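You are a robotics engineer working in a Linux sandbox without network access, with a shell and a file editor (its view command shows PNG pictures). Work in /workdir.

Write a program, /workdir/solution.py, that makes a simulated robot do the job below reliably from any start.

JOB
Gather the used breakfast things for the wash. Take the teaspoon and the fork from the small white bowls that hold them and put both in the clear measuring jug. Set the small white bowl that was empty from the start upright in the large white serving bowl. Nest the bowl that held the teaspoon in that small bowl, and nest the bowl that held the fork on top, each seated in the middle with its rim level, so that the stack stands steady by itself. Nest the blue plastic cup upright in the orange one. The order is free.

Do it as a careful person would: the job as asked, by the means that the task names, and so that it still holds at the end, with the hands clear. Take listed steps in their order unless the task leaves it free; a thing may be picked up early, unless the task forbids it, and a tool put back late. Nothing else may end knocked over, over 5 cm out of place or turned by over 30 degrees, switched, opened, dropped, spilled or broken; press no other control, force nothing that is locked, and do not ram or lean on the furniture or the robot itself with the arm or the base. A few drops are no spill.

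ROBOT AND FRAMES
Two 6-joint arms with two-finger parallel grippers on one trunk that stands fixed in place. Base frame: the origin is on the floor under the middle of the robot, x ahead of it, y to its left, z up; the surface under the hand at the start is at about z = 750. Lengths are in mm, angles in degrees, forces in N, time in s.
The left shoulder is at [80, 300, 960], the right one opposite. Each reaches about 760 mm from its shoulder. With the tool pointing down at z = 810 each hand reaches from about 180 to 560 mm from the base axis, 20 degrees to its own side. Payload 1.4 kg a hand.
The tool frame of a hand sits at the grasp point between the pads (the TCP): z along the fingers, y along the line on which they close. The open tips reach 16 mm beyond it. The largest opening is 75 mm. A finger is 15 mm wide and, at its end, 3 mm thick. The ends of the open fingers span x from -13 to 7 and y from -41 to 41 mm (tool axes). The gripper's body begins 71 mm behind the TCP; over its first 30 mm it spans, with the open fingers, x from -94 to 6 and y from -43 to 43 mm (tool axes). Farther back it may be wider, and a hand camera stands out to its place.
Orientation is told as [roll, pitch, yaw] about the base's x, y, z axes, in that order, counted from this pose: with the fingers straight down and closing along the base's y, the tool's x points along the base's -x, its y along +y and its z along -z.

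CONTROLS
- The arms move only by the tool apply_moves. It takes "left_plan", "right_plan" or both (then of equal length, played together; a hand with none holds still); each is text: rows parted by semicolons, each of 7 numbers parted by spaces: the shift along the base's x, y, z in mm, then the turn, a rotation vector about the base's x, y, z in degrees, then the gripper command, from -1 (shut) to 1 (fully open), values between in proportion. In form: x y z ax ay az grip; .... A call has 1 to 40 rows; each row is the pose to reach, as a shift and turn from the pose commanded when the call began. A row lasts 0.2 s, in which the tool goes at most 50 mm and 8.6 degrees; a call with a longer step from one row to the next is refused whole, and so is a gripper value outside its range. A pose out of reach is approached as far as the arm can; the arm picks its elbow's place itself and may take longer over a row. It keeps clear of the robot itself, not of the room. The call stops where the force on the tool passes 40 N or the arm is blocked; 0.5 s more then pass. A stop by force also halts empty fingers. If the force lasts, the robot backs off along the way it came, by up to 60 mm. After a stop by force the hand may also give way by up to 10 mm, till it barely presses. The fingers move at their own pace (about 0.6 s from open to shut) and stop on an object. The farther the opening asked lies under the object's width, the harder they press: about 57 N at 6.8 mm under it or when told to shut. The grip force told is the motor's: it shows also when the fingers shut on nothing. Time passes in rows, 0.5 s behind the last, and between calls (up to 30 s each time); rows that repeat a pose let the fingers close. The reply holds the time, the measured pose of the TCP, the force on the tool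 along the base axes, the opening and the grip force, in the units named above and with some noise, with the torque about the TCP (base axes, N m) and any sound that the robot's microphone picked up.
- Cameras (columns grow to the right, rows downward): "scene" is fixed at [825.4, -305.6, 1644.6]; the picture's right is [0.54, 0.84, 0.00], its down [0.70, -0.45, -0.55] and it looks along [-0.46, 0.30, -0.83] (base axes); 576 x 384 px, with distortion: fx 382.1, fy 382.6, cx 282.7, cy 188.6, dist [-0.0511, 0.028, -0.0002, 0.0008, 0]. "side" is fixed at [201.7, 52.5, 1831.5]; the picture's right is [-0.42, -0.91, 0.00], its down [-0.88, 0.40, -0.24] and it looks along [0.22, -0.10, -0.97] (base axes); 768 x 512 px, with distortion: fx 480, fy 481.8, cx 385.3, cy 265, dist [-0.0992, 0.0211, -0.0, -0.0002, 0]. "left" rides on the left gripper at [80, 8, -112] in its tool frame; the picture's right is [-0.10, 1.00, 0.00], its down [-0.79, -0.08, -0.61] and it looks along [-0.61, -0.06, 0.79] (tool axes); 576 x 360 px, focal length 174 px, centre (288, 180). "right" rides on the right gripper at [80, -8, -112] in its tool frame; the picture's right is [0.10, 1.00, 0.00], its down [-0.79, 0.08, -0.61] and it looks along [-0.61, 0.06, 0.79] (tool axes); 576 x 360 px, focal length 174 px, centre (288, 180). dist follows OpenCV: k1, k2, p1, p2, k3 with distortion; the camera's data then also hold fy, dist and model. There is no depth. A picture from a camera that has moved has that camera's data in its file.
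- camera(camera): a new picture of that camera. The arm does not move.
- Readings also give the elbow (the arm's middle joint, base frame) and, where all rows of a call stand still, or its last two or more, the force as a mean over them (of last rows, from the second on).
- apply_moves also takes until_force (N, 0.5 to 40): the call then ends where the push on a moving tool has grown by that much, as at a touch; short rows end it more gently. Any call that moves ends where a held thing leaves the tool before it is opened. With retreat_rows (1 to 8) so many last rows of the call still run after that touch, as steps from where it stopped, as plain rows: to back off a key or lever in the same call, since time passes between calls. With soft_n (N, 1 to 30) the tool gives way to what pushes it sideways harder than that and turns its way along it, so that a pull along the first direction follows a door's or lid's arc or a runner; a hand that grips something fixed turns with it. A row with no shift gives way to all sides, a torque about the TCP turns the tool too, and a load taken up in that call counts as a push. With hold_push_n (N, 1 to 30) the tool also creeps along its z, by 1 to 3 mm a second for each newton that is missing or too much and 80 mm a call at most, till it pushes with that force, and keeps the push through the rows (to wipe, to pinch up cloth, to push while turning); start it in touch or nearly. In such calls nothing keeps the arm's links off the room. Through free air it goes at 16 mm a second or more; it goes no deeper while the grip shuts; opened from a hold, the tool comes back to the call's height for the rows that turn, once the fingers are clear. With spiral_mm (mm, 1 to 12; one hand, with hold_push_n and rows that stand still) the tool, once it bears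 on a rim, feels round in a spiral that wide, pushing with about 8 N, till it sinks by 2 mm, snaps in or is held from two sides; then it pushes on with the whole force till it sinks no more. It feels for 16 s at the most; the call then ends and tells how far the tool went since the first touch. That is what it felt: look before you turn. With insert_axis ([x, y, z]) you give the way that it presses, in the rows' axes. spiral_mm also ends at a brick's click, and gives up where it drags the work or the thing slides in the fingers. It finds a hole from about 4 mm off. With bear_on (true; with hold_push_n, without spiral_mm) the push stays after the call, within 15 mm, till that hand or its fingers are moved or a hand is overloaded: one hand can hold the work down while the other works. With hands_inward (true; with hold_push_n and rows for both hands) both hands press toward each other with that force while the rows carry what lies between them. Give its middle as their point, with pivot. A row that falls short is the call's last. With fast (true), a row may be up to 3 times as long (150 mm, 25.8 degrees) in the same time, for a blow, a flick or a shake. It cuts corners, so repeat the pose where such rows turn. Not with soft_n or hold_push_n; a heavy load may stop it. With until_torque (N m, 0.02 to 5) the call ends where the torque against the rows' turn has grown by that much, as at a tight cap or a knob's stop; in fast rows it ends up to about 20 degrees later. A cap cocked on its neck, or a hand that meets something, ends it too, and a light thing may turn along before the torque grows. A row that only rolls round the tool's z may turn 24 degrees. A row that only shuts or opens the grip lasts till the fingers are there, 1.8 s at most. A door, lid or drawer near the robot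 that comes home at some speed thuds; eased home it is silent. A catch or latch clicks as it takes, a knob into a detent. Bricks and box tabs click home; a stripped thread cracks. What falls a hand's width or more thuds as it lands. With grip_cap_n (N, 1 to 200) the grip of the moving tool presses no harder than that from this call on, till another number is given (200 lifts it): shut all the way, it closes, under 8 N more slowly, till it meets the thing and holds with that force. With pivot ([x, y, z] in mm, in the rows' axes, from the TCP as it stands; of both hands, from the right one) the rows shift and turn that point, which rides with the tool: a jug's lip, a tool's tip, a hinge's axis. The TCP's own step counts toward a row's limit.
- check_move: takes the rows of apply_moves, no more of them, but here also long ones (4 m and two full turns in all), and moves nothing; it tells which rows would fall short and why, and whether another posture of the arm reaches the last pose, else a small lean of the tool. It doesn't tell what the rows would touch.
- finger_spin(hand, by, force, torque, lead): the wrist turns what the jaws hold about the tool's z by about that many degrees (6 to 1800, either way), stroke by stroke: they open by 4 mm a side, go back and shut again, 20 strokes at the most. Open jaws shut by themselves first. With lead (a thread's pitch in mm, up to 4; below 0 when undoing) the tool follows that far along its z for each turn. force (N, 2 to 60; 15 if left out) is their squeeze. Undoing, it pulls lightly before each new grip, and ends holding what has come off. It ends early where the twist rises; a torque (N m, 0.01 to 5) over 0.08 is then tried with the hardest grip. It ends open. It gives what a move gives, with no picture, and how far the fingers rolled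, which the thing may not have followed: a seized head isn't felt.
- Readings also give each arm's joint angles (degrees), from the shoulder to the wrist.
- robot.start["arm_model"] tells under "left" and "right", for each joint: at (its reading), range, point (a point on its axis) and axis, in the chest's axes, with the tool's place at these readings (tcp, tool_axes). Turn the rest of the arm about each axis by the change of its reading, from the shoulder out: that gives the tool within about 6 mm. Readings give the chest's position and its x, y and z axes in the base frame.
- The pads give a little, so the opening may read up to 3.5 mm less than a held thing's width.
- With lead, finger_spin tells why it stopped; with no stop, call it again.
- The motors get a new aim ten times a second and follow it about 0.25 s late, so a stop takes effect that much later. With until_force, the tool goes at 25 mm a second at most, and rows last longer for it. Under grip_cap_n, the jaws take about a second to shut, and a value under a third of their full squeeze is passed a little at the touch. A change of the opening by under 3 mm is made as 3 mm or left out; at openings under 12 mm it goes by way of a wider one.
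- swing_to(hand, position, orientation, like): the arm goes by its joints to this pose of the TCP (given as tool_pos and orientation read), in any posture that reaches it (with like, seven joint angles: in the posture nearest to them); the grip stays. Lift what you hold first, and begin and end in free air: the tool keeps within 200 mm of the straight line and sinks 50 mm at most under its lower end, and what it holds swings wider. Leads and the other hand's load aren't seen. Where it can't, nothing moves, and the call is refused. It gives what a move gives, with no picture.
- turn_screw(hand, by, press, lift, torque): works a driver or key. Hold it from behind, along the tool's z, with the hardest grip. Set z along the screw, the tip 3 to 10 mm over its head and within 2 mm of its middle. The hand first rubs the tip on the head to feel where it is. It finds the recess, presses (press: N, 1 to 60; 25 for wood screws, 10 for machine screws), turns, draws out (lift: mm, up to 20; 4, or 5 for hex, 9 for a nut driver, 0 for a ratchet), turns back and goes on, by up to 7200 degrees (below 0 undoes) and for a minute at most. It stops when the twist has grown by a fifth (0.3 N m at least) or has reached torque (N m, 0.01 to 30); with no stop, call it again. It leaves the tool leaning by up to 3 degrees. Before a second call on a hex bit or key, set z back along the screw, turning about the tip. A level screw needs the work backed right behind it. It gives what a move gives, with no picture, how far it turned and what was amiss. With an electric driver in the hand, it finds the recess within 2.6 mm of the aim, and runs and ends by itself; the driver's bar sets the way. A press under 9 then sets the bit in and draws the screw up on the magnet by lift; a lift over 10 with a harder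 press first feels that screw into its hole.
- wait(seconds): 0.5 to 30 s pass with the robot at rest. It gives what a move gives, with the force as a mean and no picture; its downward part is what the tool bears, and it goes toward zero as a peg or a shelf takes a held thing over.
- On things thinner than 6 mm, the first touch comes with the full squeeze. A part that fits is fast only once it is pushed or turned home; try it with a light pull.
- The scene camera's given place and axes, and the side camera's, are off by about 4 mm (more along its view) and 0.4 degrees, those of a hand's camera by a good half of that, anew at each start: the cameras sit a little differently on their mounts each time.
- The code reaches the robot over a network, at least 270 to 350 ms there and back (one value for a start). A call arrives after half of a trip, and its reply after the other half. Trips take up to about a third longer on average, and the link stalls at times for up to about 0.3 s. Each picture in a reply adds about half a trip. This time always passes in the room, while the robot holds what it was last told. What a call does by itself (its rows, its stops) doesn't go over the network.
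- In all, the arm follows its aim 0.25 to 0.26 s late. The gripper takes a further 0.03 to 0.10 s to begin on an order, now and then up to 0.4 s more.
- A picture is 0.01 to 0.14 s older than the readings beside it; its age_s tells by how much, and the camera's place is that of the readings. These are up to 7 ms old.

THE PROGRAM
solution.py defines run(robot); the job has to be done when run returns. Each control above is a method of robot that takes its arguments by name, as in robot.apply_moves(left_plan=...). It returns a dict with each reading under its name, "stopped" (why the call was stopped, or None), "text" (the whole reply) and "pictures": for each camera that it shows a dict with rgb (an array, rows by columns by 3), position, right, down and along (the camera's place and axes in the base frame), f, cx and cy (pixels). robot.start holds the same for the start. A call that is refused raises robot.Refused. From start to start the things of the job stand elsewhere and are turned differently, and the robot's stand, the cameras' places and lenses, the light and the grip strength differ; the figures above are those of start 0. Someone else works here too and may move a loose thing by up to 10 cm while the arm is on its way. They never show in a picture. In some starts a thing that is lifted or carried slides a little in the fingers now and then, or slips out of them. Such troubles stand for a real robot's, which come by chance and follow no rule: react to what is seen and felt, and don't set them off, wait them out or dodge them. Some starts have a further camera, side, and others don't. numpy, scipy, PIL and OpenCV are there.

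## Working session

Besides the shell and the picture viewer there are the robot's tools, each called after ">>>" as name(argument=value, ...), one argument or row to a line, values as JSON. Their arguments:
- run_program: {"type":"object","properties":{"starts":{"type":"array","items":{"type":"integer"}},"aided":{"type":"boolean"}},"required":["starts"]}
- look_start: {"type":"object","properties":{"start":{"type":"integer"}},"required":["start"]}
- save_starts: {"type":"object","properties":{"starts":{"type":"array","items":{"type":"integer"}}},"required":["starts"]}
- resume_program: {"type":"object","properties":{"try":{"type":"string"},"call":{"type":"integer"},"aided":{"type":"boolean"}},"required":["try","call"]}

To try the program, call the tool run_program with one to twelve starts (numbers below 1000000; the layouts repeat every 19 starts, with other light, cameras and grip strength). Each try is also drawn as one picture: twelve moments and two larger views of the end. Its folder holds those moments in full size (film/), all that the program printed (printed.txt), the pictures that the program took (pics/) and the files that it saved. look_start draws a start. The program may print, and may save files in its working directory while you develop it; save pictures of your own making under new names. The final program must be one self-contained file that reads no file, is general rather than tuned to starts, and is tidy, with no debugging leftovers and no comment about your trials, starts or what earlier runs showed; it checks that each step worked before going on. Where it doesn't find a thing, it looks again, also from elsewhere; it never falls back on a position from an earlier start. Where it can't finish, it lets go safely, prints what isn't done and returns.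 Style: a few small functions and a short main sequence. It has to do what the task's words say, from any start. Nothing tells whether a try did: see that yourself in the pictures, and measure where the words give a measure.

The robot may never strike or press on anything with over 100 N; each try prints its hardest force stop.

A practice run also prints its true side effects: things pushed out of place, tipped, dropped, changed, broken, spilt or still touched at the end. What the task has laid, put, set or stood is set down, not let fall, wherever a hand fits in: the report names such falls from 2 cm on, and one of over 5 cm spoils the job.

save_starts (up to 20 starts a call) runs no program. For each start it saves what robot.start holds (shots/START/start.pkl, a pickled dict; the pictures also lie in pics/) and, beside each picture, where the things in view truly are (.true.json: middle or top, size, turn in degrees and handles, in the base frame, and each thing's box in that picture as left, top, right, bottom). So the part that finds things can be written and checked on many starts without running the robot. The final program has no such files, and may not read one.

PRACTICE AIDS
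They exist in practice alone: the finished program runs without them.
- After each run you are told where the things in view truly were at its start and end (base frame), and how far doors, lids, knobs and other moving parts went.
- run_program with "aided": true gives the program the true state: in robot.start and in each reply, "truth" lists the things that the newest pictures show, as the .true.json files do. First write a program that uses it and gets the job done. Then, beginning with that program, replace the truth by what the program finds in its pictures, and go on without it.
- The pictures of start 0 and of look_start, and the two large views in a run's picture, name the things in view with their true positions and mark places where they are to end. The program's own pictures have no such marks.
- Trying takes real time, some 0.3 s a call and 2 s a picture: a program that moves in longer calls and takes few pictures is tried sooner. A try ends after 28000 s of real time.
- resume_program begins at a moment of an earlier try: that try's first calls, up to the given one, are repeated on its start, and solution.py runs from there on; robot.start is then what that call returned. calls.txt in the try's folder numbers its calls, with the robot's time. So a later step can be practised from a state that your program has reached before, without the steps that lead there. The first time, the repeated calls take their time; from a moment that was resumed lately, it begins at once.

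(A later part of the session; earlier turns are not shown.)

```bash
cd /workdir; sed -n 1,520p prog.py
```

```text
"""Gathers the breakfast things: cutlery into the jug, the bowls into a stack, one cup into the other.

Lengths are in mm. Every vessel is a known shape whose outline is fitted to the pictures; the same fit tells how far
the cameras and hands are from where they are read. Each thing is taken, put in its place and checked there.
"""
from contextlib import suppress
from itertools import permutations

import cv2
import numpy as np
from scipy.linalg import block_diag
from scipy.spatial.transform import Rotation

TABLE = 750.0
X, Y, UP = np.eye(3)
TOOL_DOWN = np.diag([-1.0, 1.0, -1.0])
JOINTS = [0, 1, 3, 4, 5, 6]
JOINT_PLAY = np.radians([0.25, 0.8, 0.45, 0.33, 0.38, 0.32])
STRETCHED_ELBOW = np.radians(34)
RANDOM = np.random.default_rng(0)

# Vessels: (depth below the rim, outer radius).
BOWL = [(0, 73.6), (1.2, 75), (8, 74), (18, 71.5), (28, 68), (38, 62.5), (48, 55), (58, 44), (67, 31)]
SERVING_BOWL = [(0, 123), (2, 125), (12, 123), (26, 119.5), (41, 113), (56, 104), (71, 90.5), (85, 73.5), (99, 50)]
CUP = [(0, 36.3), (1, 36.5), (50, 32.6), (100, 28.5)]
JUG = [(0, 59.7), (1, 60), (72, 54), (145, 48)]
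# Cutlery: (way from the grip toward the head, height, half width), from the handle's end to the tip.
TEASPOON = [(-24, -1, 4), (0, 0, 4), (34, 6, 2.6), (55, 10, 2), (68, 9, 2.5), (76, 7, 10), (90, 6, 14), (103, 6, 12), (114, 7, 4)]
FORK = [(-52, -3, 5.5), (0, 0, 5), (35, 0, 3.2), (58, -3, 3), (70, -5, 7), (84, -6, 11), (112, 1, 12), (142, 15, 10)]
LEAST_SHARE = {"white": 0.35, "blue": 0.25, "orange": 0.25, "clear": 0.25, "steel": 0.25}
# How far a vessel's pose may be off: shifts in mm and turns in radians, in its own axes.
ON_TABLE = np.array([6, 6, 0.2, 0.002, 0.002, 0.002])
ANYHOW = np.array([4, 4, 4, 0.06, 0.06, 0.06])


class Trouble(Exception):
    """A step did not go as planned."""


def trace(*a):
    pass


# Geometry

def unit(v):
    return v / np.maximum(length(v)[..., None], 1e-9)


def length(v):
    return np.linalg.norm(v, axis=-1)


def ramp(value, low, high):
    return np.clip((value - low) / (high - low), 0, 1)


def grid(*values):
    return [v.ravel() for v in np.meshgrid(*values, indexing="ij")]


def apply(matrix, v):
    return (matrix @ np.asarray(v, float)[..., None])[..., 0]


def turn(vector):
    """Rotation matrices from rotation vectors of any leading shape."""
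    return Rotation.from_rotvec(vector.reshape(-1, 3)).as_matrix().reshape(vector.shape + (3,))


def about(axis, degrees):
    return turn(np.radians(degrees)[..., None] * axis)


def turn_between(start, end):
    """Rotation vectors that take the axes start to the axes end."""
    change = end @ np.swapaxes(start, -1, -2)
    return Rotation.from_matrix(change.reshape(-1, 3, 3)).as_rotvec().reshape(change.shape[:-1])


def placed(points, centres, axes):
    """Points of a body's own frame in the base frame, for each of the body's poses."""
    return centres[..., None, :] + points @ np.swapaxes(axes, -1, -2)


def moved(twists, lever):
    """Shifts and turns as they act on a point at the end of that lever."""
    return np.hstack([twists[:, :3] + np.cross(twists[:, 3:], lever), twists[:, 3:]])


def resample(rows, run, marks):
    return np.stack([np.interp(marks, run, column) for column in rows.T], -1)


def ring(count):
    angle = np.linspace(0, 2 * np.pi, count, endpoint=False)
    return np.stack([np.cos(angle), np.sin(angle), 0 * angle], 1)


def box(xs, ys, zs):
    return np.stack(grid(xs, ys, zs), 1).astype(float)


TILES = box([330, 530, 730], np.arange(-500, 501, 200), [0])
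LOOKOUTS = box([450, 650], [-300, 0, 300], [TABLE + 150])


# What carries the cameras

class Stand:
    """error holds the shift and the turn that give a fixed camera's true pose."""

    def __init__(self, name, picture):
        self.name, self.place, self.error = name, np.array(picture["position"]), np.zeros(6)

    def correct(self, place, axes):
        return place + self.error[:3], turn(self.error[3:]) @ axes

    def twists(self, point):
        return moved(np.eye(6), point - self.place)


class Arm:
    """q holds the joint readings, error the six joints' offsets and a shift that give the true pose."""

    def __init__(self, robot, name):
        model, chest = robot.start["arm_model"][name], np.array(robot.start["chest position"])
        self.robot, self.name = robot, name
        self.zero = np.radians(model["at"])[JOINTS]
        self.low, self.high = np.radians(np.add(model["range"], [2, -2]))[JOINTS].T
        self.pivots, self.spindles = np.array(model["point"])[JOINTS] + chest, unit(np.array(model["axis"])[JOINTS])
        self.tcp, self.tool = np.array(model["tcp"]) + chest, Rotation.from_matrix(np.array(model["tool_axes"]).T).as_matrix()
        self.error, self.lag, self.grip, self.load = np.zeros(9), np.zeros(6), 75, None
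        self.low[2], self.q = STRETCHED_ELBOW, self.zero
        self.read(robot.start)
        self.aim = self.seen_at = self.q

    def forward(self, q, error=np.zeros(9)):
        """The tool's place and axes, the joints' places, and the Jacobian (turns scaled by 200 mm)."""
        axes, shift, pivots, spindles = np.eye(3) + 0 * q[..., :1, None], error[6:], [], []
        for i, (pivot, spindle) in enumerate(zip(self.pivots, self.spindles)):
            pivots.append(axes @ pivot + shift)
            spindles.append(axes @ spindle)
            axes = axes @ turn(spindle * (q[..., i, None] + error[i] - self.zero[i]))
            shift = pivots[-1] - axes @ pivot
        place, pivots, spindles = axes @ self.tcp + shift, np.stack(pivots, -2), np.stack(spindles, -2)
        jacobian = np.concatenate([np.cross(spindles, place[..., None, :] - pivots), 200 * spindles], -1)
        return place, axes @ self.tool, pivots, jacobian

    def solve(self, place, axes, error, seed):
        """Joint readings for tool poses, and by how much they miss."""
        q, low = np.broadcast_to(seed, place.shape[:-1] + (6,)), np.minimum(self.low, seed)
        for _ in range(20):
            now, now_axes, _, jacobian = self.forward(q, error)
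            miss = np.concatenate([place - now, 200 * turn_between(now_axes, axes)], -1)
            normal = jacobian @ np.swapaxes(jacobian, -1, -2) + (20 + length(miss) ** 2 / 2)[..., None, None] * np.eye(6)
            pull = jacobian @ miss[..., None]
            stuck = np.where(np.linalg.solve(normal, pull)[..., 0] > 0, q >= self.high, q <= low)
            q = np.clip(q + np.linalg.solve(normal + 1e12 * stuck[..., None] * np.eye(6), pull)[..., 0], low, self.high)
        return q, length(miss)

    def slack(self, place, axes):
        """Degrees left to the nearest joint limit; negative out of reach."""
        q, miss = self.solve(place, axes, self.error, self.zero)
        return np.degrees(np.minimum(q - self.low, self.high - q)).min(-1) - miss

    def pose(self):
        return self.forward(self.q, self.error)[:2]

    def correct(self, place, axes):
        """The true pose of what rides on the hand, from the pose that is read."""
        (read, read_axes, *_), (true, true_axes) = self.forward(self.q), self.pose()
        return true + true_axes @ read_axes.T @ (place - read), true_axes @ read_axes.T @ axes

    def twists(self, point):
        """How each part of the error shifts and turns what rides on the hand."""
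        place, _, _, jacobian = self.forward(self.q, self.error)
        return moved(np.vstack([jacobian / np.repeat([1, 200], 3), np.eye(3, 6)]), point - place)

    def doubt(self, degrees, shift):
        """The covariance of joint offsets that leave the tool's place as it is, and of shifts."""
        offsets = np.radians(degrees)[:, None] * np.hstack([np.eye(6), -self.forward(self.q)[3][:, :3]])
        return offsets.T @ offsets + np.diag([0] * 6 + [shift ** 2] * 3)

    def read(self, reply):
        """Takes over the readings. Returns how far a joint has turned since the last ones."""
        place, before = np.array(reply[self.name + "_tool_pos"]), self.q
        axes = Rotation.from_euler("xyz", reply[self.name + "_orientation"], degrees=True).as_matrix() @ TOOL_DOWN
        self.q = self.solve(place, axes, np.zeros(9), np.radians(reply[self.name + "_joint angles"])[JOINTS])[0]
        self.opening = reply[self.name + "_opening"]
        if self.load:
            self.load.follow()
        return np.degrees(np.abs(self.q - before).max())

    def play(self, aims):
        """One call through these commanded postures."""
        places, axes = self.forward(np.vstack([self.aim, aims]))[:2]
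        rows = np.column_stack([places - places[0], np.degrees(turn_between(axes[0], axes)), 0 * places[:, 0] + self.grip / 37.5 - 1])
        reply = self.robot.apply_moves(**{self.name + "_plan": "; ".join(" ".join(f"{v:.2f}" for v in row) for row in rows[1:])})
        moved, self.aim = self.read(reply), aims[-1]
        if reply["stopped"] or "out of reach" in reply["text"]:
            self.aim, self.lag = self.q, np.zeros(6)
        if self.load and (self.opening < 0.8 or "left the tool" in str(reply["stopped"])):
            lost = self.load
            lost.lay(lost.centre, lost.axes)
            lost.lost, lost.inside = True, None
            raise Trouble(f"the {lost.name} is not in the fingers")
        if reply["stopped"] or "out of reach" in reply["text"]:
            raise Trouble(reply["stopped"] or "out of reach")
        return moved

    def follow(self, postures, pace=1.0):
        """Goes through joint postures; each joint is led by its sag and by the play that its friction gives it."""
        self.aim = self.aim if self.load else self.q + self.lag
        aims, sag = [self.aim], self.aim - self.q - self.lag
        for before, posture in zip([self.q, *postures], postures):
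            self.lag = np.clip(self.lag + 10 * (posture - before), -JOINT_PLAY - np.abs(sag) / 5, JOINT_PLAY + np.abs(sag) / 5)
            aims.append(np.clip(posture + sag + self.lag, self.low - 0.02, self.high + 0.02))
        self.sweep(np.array(aims), pace)

    def sweep(self, aims, pace):
        places, axes = self.forward(aims)[:2]
        run = np.r_[0, np.maximum(length(np.diff(places, axis=0)) / 26, length(turn_between(axes[:-1], axes[1:])) / 0.09).cumsum()]
        aims = resample(aims, run, np.linspace(0, run[-1], int(run[-1] / pace) + 2))
        for first in range(1, len(aims), 32):
            self.play(aims[first:first + 32])
        for _ in range(6):
            if self.play(aims[-1:]) < 0.5:
                break
            trace("moving", np.degrees(self.q[2]))

    def line(self, place, axes=None, pace=0.5):
        start, start_axes = self.pose()
        share = np.linspace(0, 1, 2 + int(length(place - start) / 25))[1:, None]
        spin = turn_between(start_axes, start_axes if axes is None else axes)
        self.follow(self.solve(start + share * (place - start), turn(share * spin) @ start_axes, self.error, self.q)[0], pace)

    def unload(self):
        """Leaves the load's weight to what it stands on, so that the hand doesn't spring up as it opens."""
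        self.sweep(np.array([self.aim, self.q + self.lag]), 0.3)

    def jaws(self, opening):
        self.grip = opening
        self.play(np.array([self.aim, self.aim]))

    def parts(self, opening):
        """The corners of the hand's convex parts in tool axes: two fingers, the slide, the motor, the camera."""
        sections = ((16, (-4, 3), 3), (0, (-13, 7), 6), (-35, (-27, 7), 14), (-71, (-60, 7), 24))
        fingers = [np.vstack([box(xs, side * (opening / 2 + np.array([0, thick])), [z]) for z, xs, thick in sections]) for side in (-1, 1)]
        return fingers + [box((-94, 7), (-45, 45), (-71, -101)), box((-76, -12), (-32, 32), (-101, -150)), box((72, 108), (-24, 24), (-105, -142))]

    def skin(self, opening):
        """Points spread over the hand, in tool axes."""
        parts = self.parts(opening)
        points = [np.linspace(finger[:-4], finger[4:], 5).reshape(-1, 3) for finger in parts[:2]]
        points += [box(*map(np.linspace, block[0], block[-1], (5, 5, 2))) for block in parts[2:]]
        return np.vstack(points + [np.linspace([-10, 0, -130], [72, 0, -125], 5)])


# Things

class Thing:
    """centre and axes are its pose: the one it was laid in, carried along by the arm that holds it, plus its error."""

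    def __init__(self, name):
        self.name, self.arm, self.inside = name, None, None
        self.lay(np.zeros(3), np.eye(3))
        self.lost = True

    def frame(self):
        return self.arm.pose() if self.arm else (np.zeros(3), np.eye(3))

    def lay(self, centre, axes, arm=None):
        if self.arm:
            self.arm.load = None
        if arm:
            arm.load = self
        self.arm, self.error, self.lost = arm, np.zeros(6), False
        origin, frame = self.frame()
        self.laid = frame.T @ (centre - origin), frame.T @ axes
        self.follow()

    def follow(self):
        origin, frame = self.frame()
        self.centre = origin + frame @ (self.laid[0] + self.laid[1] @ self.error[:3])
        self.axes = frame @ self.laid[1] @ turn(self.error[3:])

    def hold(self):
        """The tool's pose in the thing's own frame."""
        place, axes = self.frame()
        return self.axes.T @ (place - self.centre), self.axes.T @ axes

    def containers(self):
        return [self.inside, *self.inside.containers()] if self.inside else []


class Vessel(Thing):
    """centre is the middle of the rim; seat is the height of its rim over that of the vessel it is to stand in."""
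    open_to_take, open_to_leave, leeway, highest_release = 36, 15, 3.5, 10

    def __init__(self, name, colour, profile, seat=None):
        super().__init__(name)
        self.colour, self.seat = colour, seat
        self.depths, self.radii = np.array(profile, float).T
        self.height = self.depths[-1]

    def radius(self, depth):
        return np.interp(depth, self.depths, self.radii)

    def surface(self, count=72):
        """Rings on the outer wall."""
        rings = self.radii[:, None, None] * ring(count) - self.depths[:, None, None] * UP
        return placed(rings.reshape(-1, 3), self.centre, self.axes)

    def twists(self, point):
        return moved(block_diag(self.axes.T, self.axes.T), point - self.centre)

    def distance(self, points):
        own = (points - self.centre) @ self.axes
        depth, out = -own[..., 2], length(own[..., :2])
        wall = np.maximum(-depth, np.abs(out - self.radius(depth) + 2) - 2)
        handle = np.maximum(8 - depth, np.abs(out - 80) - 22) + 3
        return np.minimum(wall, handle) if self.colour == "clear" else wall

    def ground(self, points):
        """The height of its inside under these points."""
        out = length(points[..., :2] - self.centre[:2])
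        depth = np.interp(out + 5, self.radii[:0:-1], self.depths[:0:-1])
        return np.where(out < self.radii[1], self.centre[2] + 1 - np.minimum(depth, self.height - 8), TABLE)

    def grips(self):
        """Ways to pinch the rim: the tool's poses in the vessel's frame, and how awkward they are."""
        wall, depth = (17, 17) if self.colour == "white" else (5, 13)
        lean, side = grid([10, 20, 30, 40, 48, 56, 64], [-1, 1])
        axes = about(Y, wall) @ about(UP, 90 * side) @ about(Y, -lean) @ TOOL_DOWN
        tips = [self.radius(depth) - 0.5, 0, -depth] + np.outer(0.65 * depth * np.tan(np.radians(lean)) * side, Y)
        return tips - 16 * axes[..., 2], axes, lean / 3 + np.maximum(lean - 45, 0) / 2

    def sides(self):
        """Turns about itself that leave it as it is for the fingers, and how awkward they are."""
        return about(UP, np.arange(0, 360, 10)), 0

    def seats(self, target, arm):
        """Poses from the target's rim in which to leave it, the ways up from there, and how awkward they are."""
        rise = max(v.centre[2] for v in [target, *target.containers()]) - target.centre[2] + self.height - self.seat + 25
        return np.tile(self.seat * UP, (36, 1)), self.sides()[0], np.tile(rise * UP, (36, 1)), 0

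    def stages(self):
        """The heights over its seat at which to look on the way down."""
        return self.height - self.seat + 12, self.height - self.seat - 15, 12, -4

    def seated(self, target):
        """Whether it stands upright in the middle of the target, all the way down."""
        offset = self.centre - target.centre
        play = 6 if self.seat > 0 else 14
        return length(offset[:2]) < play and abs(offset[2] - self.seat) < 5 and length(self.axes[:2, 2]) < np.radians(3.5)


class Utensil(Thing):
    """centre is the grip on the handle; the first axis points to the head, the third off the upper face."""
    open_to_take, open_to_leave, leeway, highest_release = 26, 20, 8, 40

    def __init__(self, name, stations):
        super().__init__(name)
        stations = np.array(stations, float)
        along, height, self.widths = resample(stations, stations[:, 0], np.linspace(*stations[[0, -1], 0], 30)).T
        self.spine, self.middle = np.stack([along, 0 * along, height], 1), (along[0] + along[-1]) / 2 * X
        sides = [self.spine + np.outer(side * self.widths, Y) for side in (-1, 1)]
        border = np.vstack([sides[0], sides[1][::-1]])
        beyond = np.array([side[end] + way * gap * X for side in sides for end, way in ((0, -1), (-1, 1)) for gap in (8, 14)])
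        self.strokes = np.vstack([border, beyond - 2.5 * X]), np.vstack([np.roll(border, 1, 0), beyond + 2.5 * X])
        self.margin = np.vstack([border + 5 * step for step in np.vstack([np.eye(3), -np.eye(3)])])
        self.worth = np.r_[np.ones(len(border)), -np.ones(len(beyond))]

    def surface(self, count=None):
        return placed(self.spine, self.centre, self.axes)

    def distance(self, points):
        own = (points - self.centre) @ self.axes
        return length(own - np.clip(own, self.spine[0] * X, self.spine[-1] * X)) - 10

    def grips(self):
        angle, along, depth = grid([0, 6, 12, 18, 25], [0, 8, 18], [5, 13])
        axes = about(Y, -angle) @ about(UP, 180) @ TOOL_DOWN
        return np.outer(along, X) - depth[:, None] * axes[..., 2], axes, along / 3 + depth

    def sides(self):
        roll = np.arange(-40, 41, 10)
        return about(X, roll), (roll / 9) ** 2

    def seats(self, jug, arm):
        """Head down, with the tip on the floor and the handle leaning away from the arm."""
        swing, lean, farthest, side = grid(np.arange(-45, 46, 15), np.arange(5, 31, 5), [-26, 5], [-20, 0, 20])
        heading = about(UP, np.degrees(np.arctan2(*(jug.centre - arm.pivots[0])[1::-1])) + swing)
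        axes = heading @ about(Y, 90 + lean) @ about(X, 180)
        tips = apply(heading, np.c_[np.clip(32 - 133 * np.tan(np.radians(lean)), -30 + np.abs(side) / 3, farthest), side, 0 * side])
        centres = tips + (16 - jug.height) * UP - axes @ self.spine[-1]
        return centres, axes, (jug.height + 15) * UP - 0.3 * tips, np.abs(swing) / 20 - lean / 4 + np.abs(side) / 5

    def stages(self):
        return 145, 95, 50, 22, 0

    def seated(self, jug):
        return self.inside is jug


# Pictures

class View:
    def __init__(self, mount, picture):
        self.mount = mount
        self.place, self.axes = self.given = (
            np.array(picture["position"], float),
            Rotation.from_matrix(np.array([picture[key] for key in ("right", "down", "along")]).T).as_matrix())
        self.focal = np.array([picture["f"], picture.get("fy", picture["f"])])
        self.middle, self.dist = np.array([picture["cx"], picture["cy"]]) - 0.5, picture.get("dist", np.zeros(5))
        self.rgb = cv2.GaussianBlur(np.asarray(picture["rgb"], np.float32), (0, 0), 0.7)
        self.clear = np.pad(np.ones(np.subtract(self.rgb.shape[:2], 4), np.float32), 2)
        self.blurred, self.fit, self.good = {}, {}, True

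    def project(self, points):
        x, y, z = np.moveaxis((points - self.place) @ self.axes, -1, 0)
        z = np.maximum(z, np.hypot(x, y) / 3 + 1)
        x, y = x / z, y / z
        k1, k2, p1, p2, k3 = self.dist
        r2 = np.minimum(x * x + y * y, 1.5)
        gain = 1 + r2 * (k1 + r2 * (k2 + r2 * k3))
        bent = [x * gain + 2 * p1 * x * y + p2 * (r2 + 2 * x * x), y * gain + 2 * p2 * x * y + p1 * (r2 + 2 * y * y)]
        return np.stack(bent, -1) * self.focal + self.middle

    def colours(self, pixels, blur):
        """Logarithms of red, green and blue, so that differences don't depend on the light."""
        if blur not in self.blurred:
            self.blurred[blur] = cv2.GaussianBlur(np.log(self.rgb + 10), (0, 0), blur / 2.5)
        return sample(self.blurred[blur], pixels)

    def grain(self, pixels, blur):
        """The direction across the edges there, as a vector of twice its angle that is near 1 long on a clear edge."""
        if -blur not in self.blurred:
            down, right = np.gradient(np.log(self.rgb + 10), axis=(0, 1))
            field = np.stack([right ** 2 - down ** 2, 2 * right * down], -1).sum(2) / ((right ** 2 + down ** 2).sum(2, keepdims=True) + 0.01)
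            self.blurred[-blur] = cv2.GaussianBlur(field, (0, 0), blur)
        return sample(self.blurred[-blur], pixels)

    def share(self, vessels):
        """How much of these vessels' outlines lay on edges in the last fit."""
        on, seen = sum((self.fit.get(vessel, 0) for vessel in vessels), np.array([0.01, 0.02]))
        return on / seen

    def cover(self, points):
        """The pixels that a convex body covers."""
        image = np.zeros_like(self.clear)
        if ((points - self.place) @ self.axes[:, 2]).min() > 5:
            cv2.fillConvexPoly(image, cv2.convexHull(np.int32(self.project(points) + 0.5)), 1)
        return image


def sample(image, pixels):
    flat = np.float32(pixels).reshape(-1, pixels.shape[-2], 2)
    return cv2.remap(image, flat, None, cv2.INTER_LINEAR).reshape(pixels.shape[:-1] + image.shape[2:])


def outward(pixels):
    """Outward normals of a closed curve."""
    normals = unit((np.roll(pixels, -1, 0) - np.roll(pixels, 1, 0)) @ [[0, -1], [1, 0]])
    return normals * np.sign((normals * (pixels - pixels.mean(0))).sum())


def outline(view, vessel, count):
    """Points where the view's rays graze the vessel, and the picture's outward normals there."""
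    mesh = vessel.surface()
    hull = cv2.convexHull(np.float32(view.project(mesh)), returnPoints=False)[:, 0]
    corners = mesh[np.r_[hull, hull[0]]]
    run = np.r_[0, length(np.diff(corners, axis=0)).cumsum()]
    points = resample(corners, run, np.linspace(0, run[-1], count, endpoint=False))
    return points, outward(view.project(points))


def contrast(colour, inner, outer):
    """From 0 to 1: how well the colours on both sides of an outline suit a vessel of that colour."""
    red, green, blue = np.moveaxis(inner, -1, 0)
    paler, step = blue - outer[..., 2], length(inner - outer)
    if colour == "white":
        return ramp(np.maximum(paler, -0.7 * paler), 0.03, 0.5) * ramp(blue - red, -0.7, -0.4) * ramp(blue, 3.4, 3.9)
    if colour == "blue":
        return ramp(step, 0.1, 0.7) * ramp(blue - red, -0.2, 0.1)
    if colour == "orange":
        return ramp(step, 0.1, 0.5) * ramp(red - green, 0.4, 0.6)
    return ramp(paler, 0.02, 0.2) * ramp(blue - red, -0.1, -0.25)


def likeness(view, vessel, mask, blur=2.5, twists=np.zeros((1, 6))):
    """The shares of the outline that match the picture and that are in sight, for each shift and turn of the vessel."""
    points, normals = outline(view, vessel, 40)
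    pixels = view.project(points + twists[:, None, :3] + np.cross(twists[:, None, 3:], points - vessel.centre))
    inner, outer = (view.colours(pixels + side * blur * normals, blur) for side in (-1, 1))
    seen = sample(mask, pixels)
    return np.array([(contrast(vessel.colour, inner, outer) * seen).mean(1), seen.mean(1)])


def utensil_likeness(view, utensil, mask, blur, centres, axes):
    """How much of a utensil's outline lies along edges that end with it, and how much is in sight, for each pose."""
    starts, ends = (view.project(placed(points, centres, axes)) for points in utensil.strokes)
    x, y = np.moveaxis(unit(ends - starts), -1, 0)
    grain, middles = view.grain((starts + ends) / 2, blur), (starts + ends) / 2
    seen = sample(mask, middles) * ramp(length(ends - starts), 0, 4)
    along = grain[..., 0] * (y * y - x * x) - grain[..., 1] * 2 * x * y
    along = np.where(utensil.worth > 0, along, np.maximum(along, 0))
    return np.array([(along * seen) @ utensil.worth, seen @ np.maximum(utensil.worth, 0)]) / len(utensil.worth)


def edges(view, vessel, mask, reach):
    """Points of the outline and the near rim, their pixels' gain per mm, and how far off the picture's edges lie."""
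    points, normals = outline(view, vessel, 120)
    rim = vessel.surface()[72:144]
    near = ((view.project(points) - view.project(rim)[:, None]) * normals).sum(2).min(1) > 2 * reach + 1
    points, normals = np.vstack([points, rim[near]]), np.vstack([normals, outward(view.project(rim))[near]])
    pixels, steps = view.project(points), np.arange(-reach - 0.5, reach + 0.6, 0.5)
    gain = apply(np.stack([view.project(points + d) - pixels for d in 0.1 * np.eye(3)], 1) * 10, normals)
    probes = pixels[:, None] + steps[:, None] * normals[:, None]
```

```bash
cd /workdir; sed -n 520,1050p prog.py
```

```text
    probes = pixels[:, None] + steps[:, None] * normals[:, None]
    change = np.gradient(sample(view.rgb, probes), axis=1) * (sample(mask, probes) > 0.99)[..., None]
    pale = vessel.colour in ("white", "clear")
    strength = np.abs(change[..., 2]) if pale else length(change) / 1.5
    favour = np.where(pale & (change[..., 2] > 0), 0.55, 1) * (1 - 0.4 * (steps / reach) ** 2)
    best = (np.minimum(strength, 6 + strength / 10) * favour)[:, 1:-1].argmax(1) + 1
    a, b, c = (strength[np.arange(len(best)), best + k] for k in (-1, 0, 1))
    offsets = steps[best] + np.clip(0.25 * (a - c) / np.minimum(a - 2 * b + c, -1e-3), -0.5, 0.5)
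    seen = sample(mask, pixels[None])[0] > 0.99
    return points[seen], gain[seen], np.where(b > (0.8 if vessel.colour == "clear" else 1.5), offsets, 1000)[seen]


def search(score, trials, spread, blurs):
    """Keeps the best trials and breeds new ones ever closer round them. Returns the best one and its score."""
    for blur in blurs:
        scores = score(trials, blur)
        best = trials[np.argsort(-scores)[:len(trials) // 30]]
        trials = np.vstack([best, best.repeat(29, 0) + RANDOM.normal(size=(29 * len(best), len(spread))) @ spread * blur / blurs[0]])
    return best[0], scores.max()


def robust_step(rows, offsets, reach, information, pull):
    """A least-squares step that explains the offsets but for outliers; and the information that it rests on."""
    step = np.zeros(rows.shape[1])
    for _ in range(6):
        weight = 1 / (1 + ((offsets - rows @ step) / (reach / 2.5)) ** 2) ** 2 / reach ** 2
        total = rows.T @ (weight[:, None] * rows) + information
        step = np.linalg.solve(total, rows.T @ (weight * offsets) + information @ pull)
    return step, total


# What is known of the scene

class World:
    """A Kalman filter over the errors of the fixed cameras, of the arms and of the vessels' poses."""

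    def __init__(self, robot):
        self.robot = robot
        self.arms = [Arm(robot, name) for name in ("left", "right")]
        self.stands = [Stand(name, picture) for name, picture in robot.start["pictures"].items() if name in ("scene", "side")]
        self.serving = Vessel("serving bowl", "white", SERVING_BOWL)
        self.bowls = [Vessel("small bowl", "white", BOWL) for _ in range(3)]
        self.blue, self.orange = Vessel("blue cup", "blue", CUP, 44), Vessel("orange cup", "orange", CUP)
        self.jug = Vessel("jug", "clear", JUG)
        self.vessels = [self.serving, *self.bowls, self.blue, self.orange, self.jug]
        self.cutlery = [Utensil("teaspoon", TEASPOON), Utensil("fork", FORK)]
        doubts = {stand: np.diag([5, 5, 7, 0.008, 0.008, 0.008]) ** 2 for stand in self.stands}
        doubts.update({arm: arm.doubt([1, 2.5, 2.5, 2.5, 1.5, 3], 5) for arm in self.arms})
        doubts.update({vessel: np.diag(ON_TABLE ** 2) for vessel in self.vessels})
        ends = np.cumsum([len(doubt) for doubt in doubts.values()])
        self.slot = {part: slice(end - len(doubts[part]), end) for part, end in zip(doubts, ends)}
        self.cov = block_diag(*doubts.values())

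    def standing(self):
        return [vessel for vessel in self.vessels if not vessel.lost and not vessel.arm]

    def lay(self, thing, centre, axes, doubt, arm=None):
        thing.lay(centre, axes, arm)
        if thing in self.slot:
            slot = self.slot[thing]
            self.cov[slot], self.cov[:, slot] = 0, 0
            self.cov[slot, slot] = np.diag(doubt ** 2)

    def state(self):
        return np.concatenate([part.error for part in self.slot])

    def adopt(self, state, views):
        for part, slot in self.slot.items():
            part.error = state[slot]
        for thing in self.vessels + self.cutlery:
            thing.follow()
        for view in views:
            view.place, view.axes = view.mount.correct(*view.given)

    def motion(self, view, vessel):
        """How each part of the state shifts and turns a vessel, as seen from the view."""
        rows = np.zeros((len(self.cov), 6))
        for part, sign in ((vessel, 1), (vessel.arm, 1), (view.mount, -1)):
            if part:
                rows[self.slot[part]] += sign * part.twists(vessel.centre)
        return rows

    def picture(self, mount):
        """A new picture, with the robot masked out."""
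        view = View(mount, self.robot.camera(camera=mount.name)["pictures"][mount.name])
        view.place, view.axes = mount.correct(*view.given)
        for arm in self.arms:
            place, axes, pivots, _ = arm.forward(arm.q, arm.error)
            bodies = [placed(part + np.sign(part - part.mean(0)) * (2 if arm is mount else 8), place, axes) for part in arm.parts(arm.opening)[:4]]
            bodies += [np.vstack([end + box(*[(-35, 35)] * 3) for end in link]) for link in zip(pivots[1:], pivots[2:]) if arm is not mount]
            for body in bodies:
                view.clear *= 1 - view.cover(body)
        return view

    def masks(self, view):
        """For each vessel, the pixels where no other one hides it."""
        def remoteness(vessel):
            return 0 if vessel.arm else remoteness(vessel.inside) - 0.1 if vessel.inside else length(vessel.centre - view.place)
        free, masks = view.clear, {}
        for vessel in sorted((v for v in self.vessels if not v.lost), key=remoteness):
            masks[vessel] = free
            for container in vessel.containers():
                masks[vessel] = masks[vessel] * (1 - view.cover(container.surface()) + view.cover(container.surface()[:144]))
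            free = free if vessel.colour == "clear" else free - masks[vessel] * view.cover(vessel.surface())
        return masks

    def refine(self, views, state, prior):
        """Fits a state to the pictures' edges. Returns how many lie on the outlines, the state and its covariance."""
        information = np.linalg.inv(self.cov)
        self.adopt(state, views)
        masks = [self.masks(view) for view in views]
        for reach in (5, 3.5, 2.5, 1.5, 1.5):
            rows, offsets = [np.zeros((0, len(state)))], [np.zeros(0)]
            for view, mask in zip(views, masks):
                for vessel in mask:
                    points, gain, offset = edges(view, vessel, mask[vessel], reach)
                    rows.append(np.hstack([gain, np.cross(points - vessel.centre, gain)]) @ self.motion(view, vessel).T)
                    offsets.append(offset)
                    view.fit[vessel] = np.array([(np.abs(offset) < 0.8).sum(), len(offset)]) / 120
            step, total = robust_step(np.vstack(rows), np.concatenate(offsets), reach, information, prior - state)
            state = state + step
            self.adopt(state, views)
        return sum(fit[0] for view in views for fit in view.fit.values()), state, np.linalg.inv(total)

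    def seek(self, views, part, vessels, spread):
        """The state with one part's error changed so that these vessels match the pictures' colours best."""
        state, slot = self.state(), self.slot[part]
        pairs = [(view, v, mask, spread @ self.motion(view, v)[slot]) for view in views for v, mask in self.masks(view).items() if v in vessels]

        def score(trials, blur):
            return sum(likeness(view, v, mask, blur, trials @ twists)[0] for view, v, mask, twists in pairs) - 0.005 * length(trials) ** 2
        state[slot] += search(score, 1.4 * RANDOM.normal(size=(900, len(spread))), 0.5 * np.eye(len(spread)), (9, 6, 4, 2.5))[0] @ spread
        return state

    def age(self):
        """Lets the doubts grow, the more the farther an arm has moved."""
        for arm in self.arms:
            far, arm.seen_at = min(1, np.abs(arm.q - arm.seen_at).max() / 0.7), arm.q
            self.cov[self.slot[arm], self.slot[arm]] += arm.doubt(np.full(6, 0.2 + 0.4 * far), 0.7 + 2 * far)
        for vessel in self.vessels:
            doubt = ANYHOW / 3 if vessel.arm else ANYHOW / 6 if vessel.inside else ON_TABLE / 7
            self.cov[self.slot[vessel], self.slot[vessel]] += np.diag(doubt ** 2)

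    def align(self, views):
        """Corrects the state by the pictures that match it."""
        self.age()
        prior, landmarks = self.state(), [v for v in self.standing() if v.colour != "clear"]
        best = self.refine(views, prior, prior)
        searches = [([view], view.mount, landmarks, np.linalg.cholesky(self.cov[(self.slot[view.mount],) * 2]).T)
                    for view in views if view.share(landmarks) < 0.8]
        searches += [(views, v, [v], np.diag(ANYHOW)) for v in self.vessels if not v.lost and np.diag(self.cov)[self.slot[v]][3] > 3e-4]
        for arguments in searches:
            best = max(best, self.refine(views, self.seek(*arguments), prior), key=lambda result: result[0])
            self.adopt(best[1], views)
        self.refine(views, best[1], prior)
        for view in views:
            view.good = view.share(landmarks) > 0.45
        self.cov = self.refine([view for view in views if view.good], best[1], prior)[2]
        self.adopt(self.state(), views)
        return views

    def look(self, *mounts):
        return self.align([self.picture(mount) for mount in mounts])

    def shows(self, views, vessel):
        """Whether the pictures leave no doubt that a vessel is where it is thought to be."""
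        matched, seen = sum(likeness(view, vessel, self.masks(view)[vessel])[:, 0] for view in views)
        trace("shows", vessel.name, matched / (seen + 1e-9), seen, np.mean([view.share([vessel]) for view in views]))
        return seen < 0.25 or matched > 0.25 * seen

    def gaps(self, points, ignore=None):
        """How near each set of points comes to each thing of the job."""
        things = self.standing() + [u for u in self.cutlery if not u.lost and not u.arm and u is not ignore]
        return np.array([thing.distance(points).min(-1) for thing in things] or [np.full(points.shape[:-2], np.inf)])


def find_vessel(world, vessel, views, tiles=TILES):
    """Searches squares of the table, 200 mm wide, for a vessel. Returns how well the best place matches, and that place."""
    others = [v for v in world.standing() if v is not vessel and not v.inside]
    shifts = np.pad(box(*[np.arange(-100, 100, 4)] * 2, [0]), ((0, 0), (0, 3)))
    stand_in, found = Vessel(vessel.name, vessel.colour, np.c_[vessel.depths, vessel.radii]), []
    for tile in tiles:
        stand_in.centre = np.r_[tile[:2], TABLE + vessel.height]
        centres = stand_in.centre + shifts[:, :3]
        free = np.min([length(centres - arm.pivots[0]) for arm in world.arms], 0) < 770
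        for other in others:
            free &= length(centres[:, :2] - other.centre[:2]) > vessel.radii[-1] + other.radii[0]
        if free.any():
            matched, seen = sum(likeness(view, stand_in, view.clear, blur, shifts[free]) for view in views for blur in (1, 2.5))
            share = matched / (seen + 0.4 * len(views)) + 0.06 * (not vessel.lost) * (length(centres[free] - vessel.centre) < 6)
            found.append((share.max(), centres[free][share.argmax()]))
    return max(found, key=lambda f: f[0], default=(0, None))


def lying(world, utensil, trials):
    """Poses at rest on the table or on the vessels. A trial is x, y, heading, and a small extra height and pitch."""
    spine = resample(utensil.spine, utensil.spine[:, 0], np.linspace(*utensil.spine[[0, -1], 0], 60)) - utensil.middle
    middles, pitch = trials[:, :3] * [1, 1, 0], np.zeros(len(trials))
    near = [v for v in world.standing() if length(middles[:, :2] - v.centre[:2]).min() < v.radii[0] + np.ptp(spine[:, 0]) / 2]
    for _ in range(4):
        points = placed(spine, middles, about(UP, trials[:, 2]) @ about(Y, pitch))
        ground = np.max([0 * points[..., 2] + TABLE] + [vessel.ground(points) for vessel in near], 0)
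        handle, head = (ground - points[..., 2]).reshape(-1, 2, 30).max(2).T
        pitch = pitch + np.degrees((handle - head) / np.ptp(spine[:, 0]))
    axes = about(UP, trials[:, 2]) @ about(Y, pitch + trials[:, 4])
    return middles + np.outer((handle + head) / 2 + 1 + trials[:, 3], UP) - axes @ utensil.middle, axes


def leaning(world, utensil, trials):
    """Poses in the jug, head down, against the wall. A trial is the tip's x and y, heading, extra height and roll."""
    tips = trials[:, :2] - world.jug.centre[:2]
    tips = np.c_[tips / np.maximum(1, length(tips) / 42)[:, None], 9 - world.jug.height + 2 * trials[:, 3]]
    heading = about(UP, trials[:, 2])
    along, across = (tips[:, None] @ heading)[:, 0, :2].T
    room = along + np.sqrt(53 ** 2 - across ** 2)
    lean = np.maximum(np.arctan2(room + 3, -tips[:, 2]), np.arcsin(room / np.ptp(utensil.spine[:, 0])))
    axes = heading @ about(Y, 90 - np.degrees(lean)) @ about(X, 36 * trials[:, 4])
    return world.jug.centre + tips - axes @ (utensil.spine[-1] * [1, 1, 0.3]), axes


def find_utensil(world, utensil, views, poses, near, spread, count=1800):
    """Searches round a place and heading for a utensil. Returns how well the best pose matches, and that pose."""
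    others = [placed(u.margin, u.centre, u.axes) for u in world.cutlery if u is not utensil and not u.lost]
    masks = [view.clear * np.prod([1 - view.cover(other) for other in others], 0, np.float32) for view in views]

    def score(trials, blur):
        pose = poses(world, utensil, trials)
        matched, seen = sum(utensil_likeness(view, utensil, mask, blur, *pose) for view, mask in zip(views, masks))
        strayed = np.minimum(length(trials[:, :3] - near) ** 2, 100) * (not utensil.lost)
        return matched / (seen + 0.15 * len(views)) - 0.0007 * length(trials[:, 3:]) ** 2 - 0.0004 * strayed
    trials = np.r_[near, 0, 0] + RANDOM.uniform(-1, 1, (count, 5)) * np.r_[spread, 0, 0] * RANDOM.choice([0.2, 1, 1], (count, 1))
    best, share = search(score, trials, np.diag([4, 4, 3, 2, 2]), (3, 2.5, 2, 1.5, 1, 0.7, 0.7))
    return share, *(part[0] for part in poses(world, utensil, best[None]))


# Moving

def travel(world, arm, place, axes):
    """Goes to a pose by the way that keeps the hand and its load clear of the things."""
    start, start_axes = arm.pose()
    points = arm.skin(arm.opening)
    if arm.load:
        points = np.vstack([points, (arm.load.surface(12) - start) @ start_axes])
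    share = np.linspace(0, 1, 25)[1:, None]
    seeds = arm.q + share * (arm.solve(place, axes, arm.error, arm.zero)[0] - arm.q)
    detours = box([0, -50, -100, -160], [0], [0, 40, 80, 130])
    paths = start + share * (place - start) + np.minimum(1, 4 * np.minimum(share, 1 - share)) * detours[:, None]
    postures, miss = arm.solve(paths, arm.forward(seeds, arm.error)[1], arm.error, seeds)
    swept = placed(points, *arm.forward(postures[:, 1:-2], arm.error)[:2])
    gap = np.minimum(world.gaps(swept).min(0), swept[..., 2].min(-1) - TABLE - 70)
    wanted = 15 + 30 * np.minimum(1, 5 * np.minimum(share, 1 - share))[1:-2, 0]
    cost = np.maximum(wanted - gap, 0).max(1) + miss.max(1) + length(detours) / 25
    trace("travel", detours[cost.argmin()], gap[cost.argmin()].min(), miss[cost.argmin()].max())
    arm.follow(postures[cost.argmin()])


def park(world, arm):
    """Takes the hand up and aside, from where its camera overlooks the table."""
    side = np.sign(arm.pivots[0, 1])
    place = np.array([280, 350 * side, 1060])
    if length(arm.pose()[0] - place) > 40:
        travel(world, arm, place, about(UP, -25 * side) @ about(Y, -28) @ TOOL_DOWN)


def employ(world, arm):
    for other in world.arms:
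        if other is not arm:
            park(world, other)


def look_closely(world, point, swing=0):
    """A picture of that place from the nearer hand."""
    arm = min((arm for arm in world.arms if not arm.load), key=lambda arm: length(point - arm.pivots[0]))
    toward = (point - arm.pivots[0]) * [1, 1, 0]
    axes = about(UP, np.degrees(np.arctan2(toward[1], toward[0])) + swing) @ about(Y, -np.clip(length(toward) / 5 - 78, 10, 60)) @ TOOL_DOWN
    employ(world, arm)
    travel(world, arm, np.r_[point[:2], max(point[2], TABLE + 70)] - axes @ [32, 0, 112], axes)
    return world.look(arm)[0]


# Finding

def locate_vessel(world, vessel, views):
    """Finds a vessel on the table. A new place counts once a close look confirms it."""
    for spot in LOOKOUTS:
        share, centre = find_vessel(world, vessel, views, TILES if vessel.lost else [vessel.centre])
        trace("settle", vessel.name, share, centre, vessel.centre)
        if share < LEAST_SHARE[vessel.colour]:
            vessel.lost = True
        elif not vessel.lost and length(centre - vessel.centre) < 8:
            return
        else:
            spot, shift = centre, centre - vessel.centre
            for inner in world.vessels + world.cutlery:
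                if vessel in inner.containers():
                    world.lay(inner, inner.centre + shift, inner.axes, ANYHOW)
            world.lay(vessel, centre, np.eye(3), ON_TABLE)
        views = [*views, look_closely(world, spot)]


def locate_utensil(world, utensil):
    """Looks for a utensil in the jug and round its last place, then farther off."""
    last = utensil.centre + utensil.axes @ utensil.middle
    utensil.lost = True
    for spot in [last, *sorted(TILES + TABLE * UP, key=lambda tile: length(tile - last))[:6]]:
        views = [look_closely(world, np.minimum(spot, [1e3, 1e3, TABLE + 120]), swing) for swing in (-15, 15)]
        in_jug = find_utensil(world, utensil, views, leaning, [*world.jug.centre[:2], 0], [42, 42, 180], 6000)
        outside = find_utensil(world, utensil, views, lying, [*spot[:2], 0], [110, 110, 180], 15000)
        trace("search", utensil.name, "jug", *in_jug[:2], "outside", *outside[:2])
        share, centre, axes = max(in_jug, outside, key=lambda found: found[0])
        if share > LEAST_SHARE["steel"]:
            utensil.lay(centre, axes)
            middle = centre + axes @ utensil.middle
            bowls = [v for v in world.standing() if length((middle - v.centre)[:2]) < v.radii[0]]
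            utensil.inside = world.jug if share == in_jug[0] else next((v for v in bowls if v is not world.jug), None)
            return


def track_utensil(world, utensil, views):
    middle, heading = utensil.centre + utensil.axes @ utensil.middle, np.degrees(np.arctan2(*utensil.axes[1::-1, 0]))
    share, centre, axes = find_utensil(world, utensil, views, lying, [*middle[:2], heading], [30, 30, 25])
    trace("track", utensil.name, share, centre, centre - utensil.centre, np.degrees(axes[2, 0]))
    utensil.lost = share < LEAST_SHARE["steel"]
    if not utensil.lost:
        utensil.lay(centre, axes)


def review(world):
    """Looks over the whole table and finds every vessel that stands on it."""
    for arm in world.arms:
        park(world, arm)
    if not world.standing():
        views = [world.picture(stand) for stand in world.stands]
        for vessel in [world.serving, *world.bowls]:
            world.lay(vessel, find_vessel(world, vessel, views)[1], np.eye(3), ON_TABLE)
    views = world.look(*world.stands, *world.arms)
    for vessel in world.vessels:
        if not vessel.arm and not vessel.inside:
            locate_vessel(world, vessel, views)


def sort_bowls(world):
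    """Finds the cutlery, and orders the bowls: the empty one, the teaspoon's, the fork's."""
    found = {}
    for bowl in sorted(world.bowls, key=lambda bowl: -bowl.centre[1]):
        views = [look_closely(world, bowl.centre, swing) for swing in (-15, 15)]
        for utensil in world.cutlery:
            found[utensil, bowl] = find_utensil(world, utensil, views, lying, [*bowl.centre[:2], 0], [15, 15, 180], 3000)
            trace("cutlery", utensil.name, *found[utensil, bowl][:2])
    world.bowls = max(permutations(world.bowls), key=lambda order: sum(found[pair][0] for pair in zip(world.cutlery, order[1:])))
    for utensil, bowl in zip(world.cutlery, world.bowls[1:]):
        utensil.lay(*found[utensil, bowl][1:])
        utensil.inside, utensil.lost, bowl.name = bowl, found[utensil, bowl][0] < LEAST_SHARE["steel"], f"{utensil.name}'s bowl"
    for bowl, seat in zip(world.bowls, (-24, 25, 25)):
        bowl.seat = seat


# Taking and putting

def tool_pose(hold, centre, axes):
    return centre + apply(axes, hold[0]), axes @ hold[1]


def way_out(axes):
    """The steepest way up between the pads."""
    return unit(UP - axes[..., 2, 1, None] * axes[..., 1])


def rate(world, arm, thing, places, axes, ways, opening):
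    """How easily and how freely the hand gets to these poses along these ways."""
    slack = np.minimum(arm.slack(places, axes), arm.slack(places + ways, axes))
    score, near = np.minimum(slack, 16) + 2 * np.minimum(slack - 3, 0) - 300, slack > -12
    points = placed(arm.skin(opening), places[near], axes[near])
    points = np.concatenate([points + rise * unit(ways[near])[:, None] for rise in (0, 35)], 1)
    floor = TABLE + 80 * ramp(length(points[..., :2] - places[near][:, None, :2]), 50, 130)
    gaps = np.vstack([world.gaps(points, thing), (points[..., 2] - floor).min(1)[None] / 3 + 6])
    score[near] += 300 - (np.maximum(16 - gaps, 0) + 3 * np.maximum(4 - gaps, 0)).sum(0)
    return score


def rate_seats(world, arm, thing, target, holds):
    offsets, seat_axes, ways, awkward = thing.seats(target, arm)
    places, axes = tool_pose(holds, target.centre + offsets, seat_axes)
    for other in world.cutlery:
        if other.inside is target and other is not thing and isinstance(thing, Utensil):
            swept = placed(thing.spine, target.centre + offsets + np.multiply.outer([0, 0.2, 0.4, 0.6], ways), seat_axes)
            awkward = awkward + 2 * np.maximum(12 - other.distance(swept).min((0, 2)), 0)
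    return rate(world, arm, thing, places, axes, ways + 0 * places, thing.open_to_leave) - awkward


def choose_grip(world, thing, target):
    """The arm, the hold and the side that do best both for taking a thing and for leaving it in the target."""
    (places, axes, awkward), (sides, side_awkward), options = thing.grips(), thing.sides(), []
    holds = places[:, None], axes[:, None]
    take = tool_pose(holds, thing.centre, thing.axes @ sides)
    for arm in world.arms:
        takes = rate(world, arm, thing, *take, 80 * way_out(take[1]), thing.open_to_take) - side_awkward
        leaves = rate_seats(world, arm, thing, target, holds)
        total = takes.max(1) + leaves.max(1) - awkward
        best = total.argmax()
        trace("grip", arm.name, total[best], best, takes[best].argmax(), takes[best].max(), leaves[best].max())
        options.append((total[best], arm, (places[best], axes[best]), sides[takes[best].argmax()]))
    score, *choice = max(options, key=lambda option: option[0])
    if score < -200:
        raise Trouble(f"the {thing.name} is out of reach")
    return choice


def take(world, thing, target):
    arm, hold, side = choose_grip(world, thing, target)
    employ(world, arm)
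    planned, axes = tool_pose(hold, thing.centre, thing.axes @ side)
    arm.grip, views = thing.open_to_take, []
    travel(world, arm, planned + 80 * way_out(axes), axes)
    for gap in (45, 18, 0, 0, 0):
        views += world.look(arm)
        if isinstance(thing, Utensil) and views[-1].good:
            track_utensil(world, thing, [view for view in views if view.good][-2:])
        place, axes = tool_pose(hold, thing.centre, thing.axes @ side)
        vessel = thing if isinstance(thing, Vessel) else thing.inside
        if thing.lost or length(place - planned) > 25 or vessel and not world.shows(views[-1:], vessel):
            raise Trouble(f"the {thing.name} is not where it was")
        place[2] = max(place[2], TABLE + 15)
        if length(arm.pose()[0] - place) < 3.5:
            break
        arm.line(place + gap * way_out(axes), axes)
    trace("at", arm.pose()[0] - place)
    if length(arm.pose()[0] - place) > 10:
        raise Trouble(f"the hand does not get to the {thing.name}")
    arm.jaws(0)
    place, axes = arm.pose()
    world.lay(thing, place - axes @ hold[1].T @ hold[0], axes @ hold[1].T, ANYHOW, arm)
    thing.inside = None
    arm.line(place + 45 * UP)
    if isinstance(thing, Vessel):
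        world.look(arm, *world.stands)
    arm.line(arm.pose()[0] + 40 * UP)


def put(world, thing, target):
    arm = thing.arm
    offsets, seat_axes, ways, _ = thing.seats(target, arm)
    scores = rate_seats(world, arm, thing, target, thing.hold()) - 2 * length(turn_between(thing.axes, seat_axes))
    best = scores.argmax()
    trace("seat", best, scores[best])
    if scores[best] < -150:
        raise Trouble(f"the {target.name} is out of reach")

    def goal(gap):
        return tool_pose(thing.hold(), target.centre + offsets[best] + gap * ways[best] / ways[best, 2], seat_axes[best])
    employ(world, arm)
    travel(world, arm, *goal(ways[best, 2]))
    if not world.shows(world.look(*world.stands, *world.arms), [target, *target.containers()][-1]):
        raise Trouble(f"the {target.name} is not where it was")
    thing.inside = target
    for gap in thing.stages():
        for _ in range(3):
            arm.line(*goal(gap), pace=0.35)
            world.look(arm, *world.stands)
            miss = arm.pose()[0] - goal(gap)[0]
            trace("off", gap, miss, np.degrees(thing.axes[:2, 2]))
            if length(miss[:2]) < thing.leeway or gap < 5:
                break
        if miss[2] > 14:
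            break
    if gap + miss[2] > thing.highest_release:
        raise Trouble(f"the {thing.name} does not go down into the {target.name}")
    let_go(world, thing)
    if isinstance(thing, Vessel):
        world.look(arm, *world.stands)
        trace("end", thing.centre - target.centre, np.degrees(thing.axes[:2, 2]))
    else:
        thing.lost = True


def let_go(world, thing):
    arm = thing.arm
    arm.unload()
    world.lay(thing, thing.centre, thing.axes, ANYHOW)
    arm.jaws(thing.open_to_leave)
    place, axes = arm.pose()
    arm.line(place + 35 * way_out(axes))
    arm.line(arm.pose()[0] + 55 * UP)


def back_off(world):
    """Lifts the hands, and what they hold, clear of all things."""
    for arm in world.arms:
        with suppress(Trouble, world.robot.Refused):
            arm.grip = arm.grip if arm.load else max(arm.grip, 20)
            place, axes = arm.pose()
            lowest = arm.load.surface()[:, 2].min() if arm.load else place[2] - 20
            if arm.load:
                arm.load.inside = None
            if lowest < TABLE + 160:
                arm.line(place + 35 * (UP if arm.load else way_out(axes)))
                arm.line(arm.pose()[0] + (TABLE + 160 - lowest - 20) * UP)


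def carry_out(world, thing, target):
    """Brings a thing into the target, and tries again until it is seen to be well in place there."""
    for attempt in range(6):
        try:
            review(world)
            if thing.lost and isinstance(thing, Utensil):
                locate_utensil(world, thing)
            if thing.lost or target.lost:
                continue
            trace("state", thing.name, thing.centre - target.centre, np.degrees(thing.axes[:2, 2]))
            if thing.inside is target and thing.seated(target):
                return True
            if not thing.arm:
                take(world, thing, target)
            put(world, thing, target)
        except (Trouble, world.robot.Refused) as trouble:
            trace("TROUBLE", trouble)
            back_off(world)
    return False


def run(robot):
    world = World(robot)
    review(world)
    sort_bowls(world)
    steps = [(utensil, world.jug) for utensil in world.cutlery[::-1]]
    steps += [*zip(world.bowls, [world.serving, *world.bowls]), (world.blue, world.orange)]
    for thing, target in steps:
        trace("STEP", thing.name)
        if not carry_out(world, thing, target):
            print("Not done:", thing.name)
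            break
```

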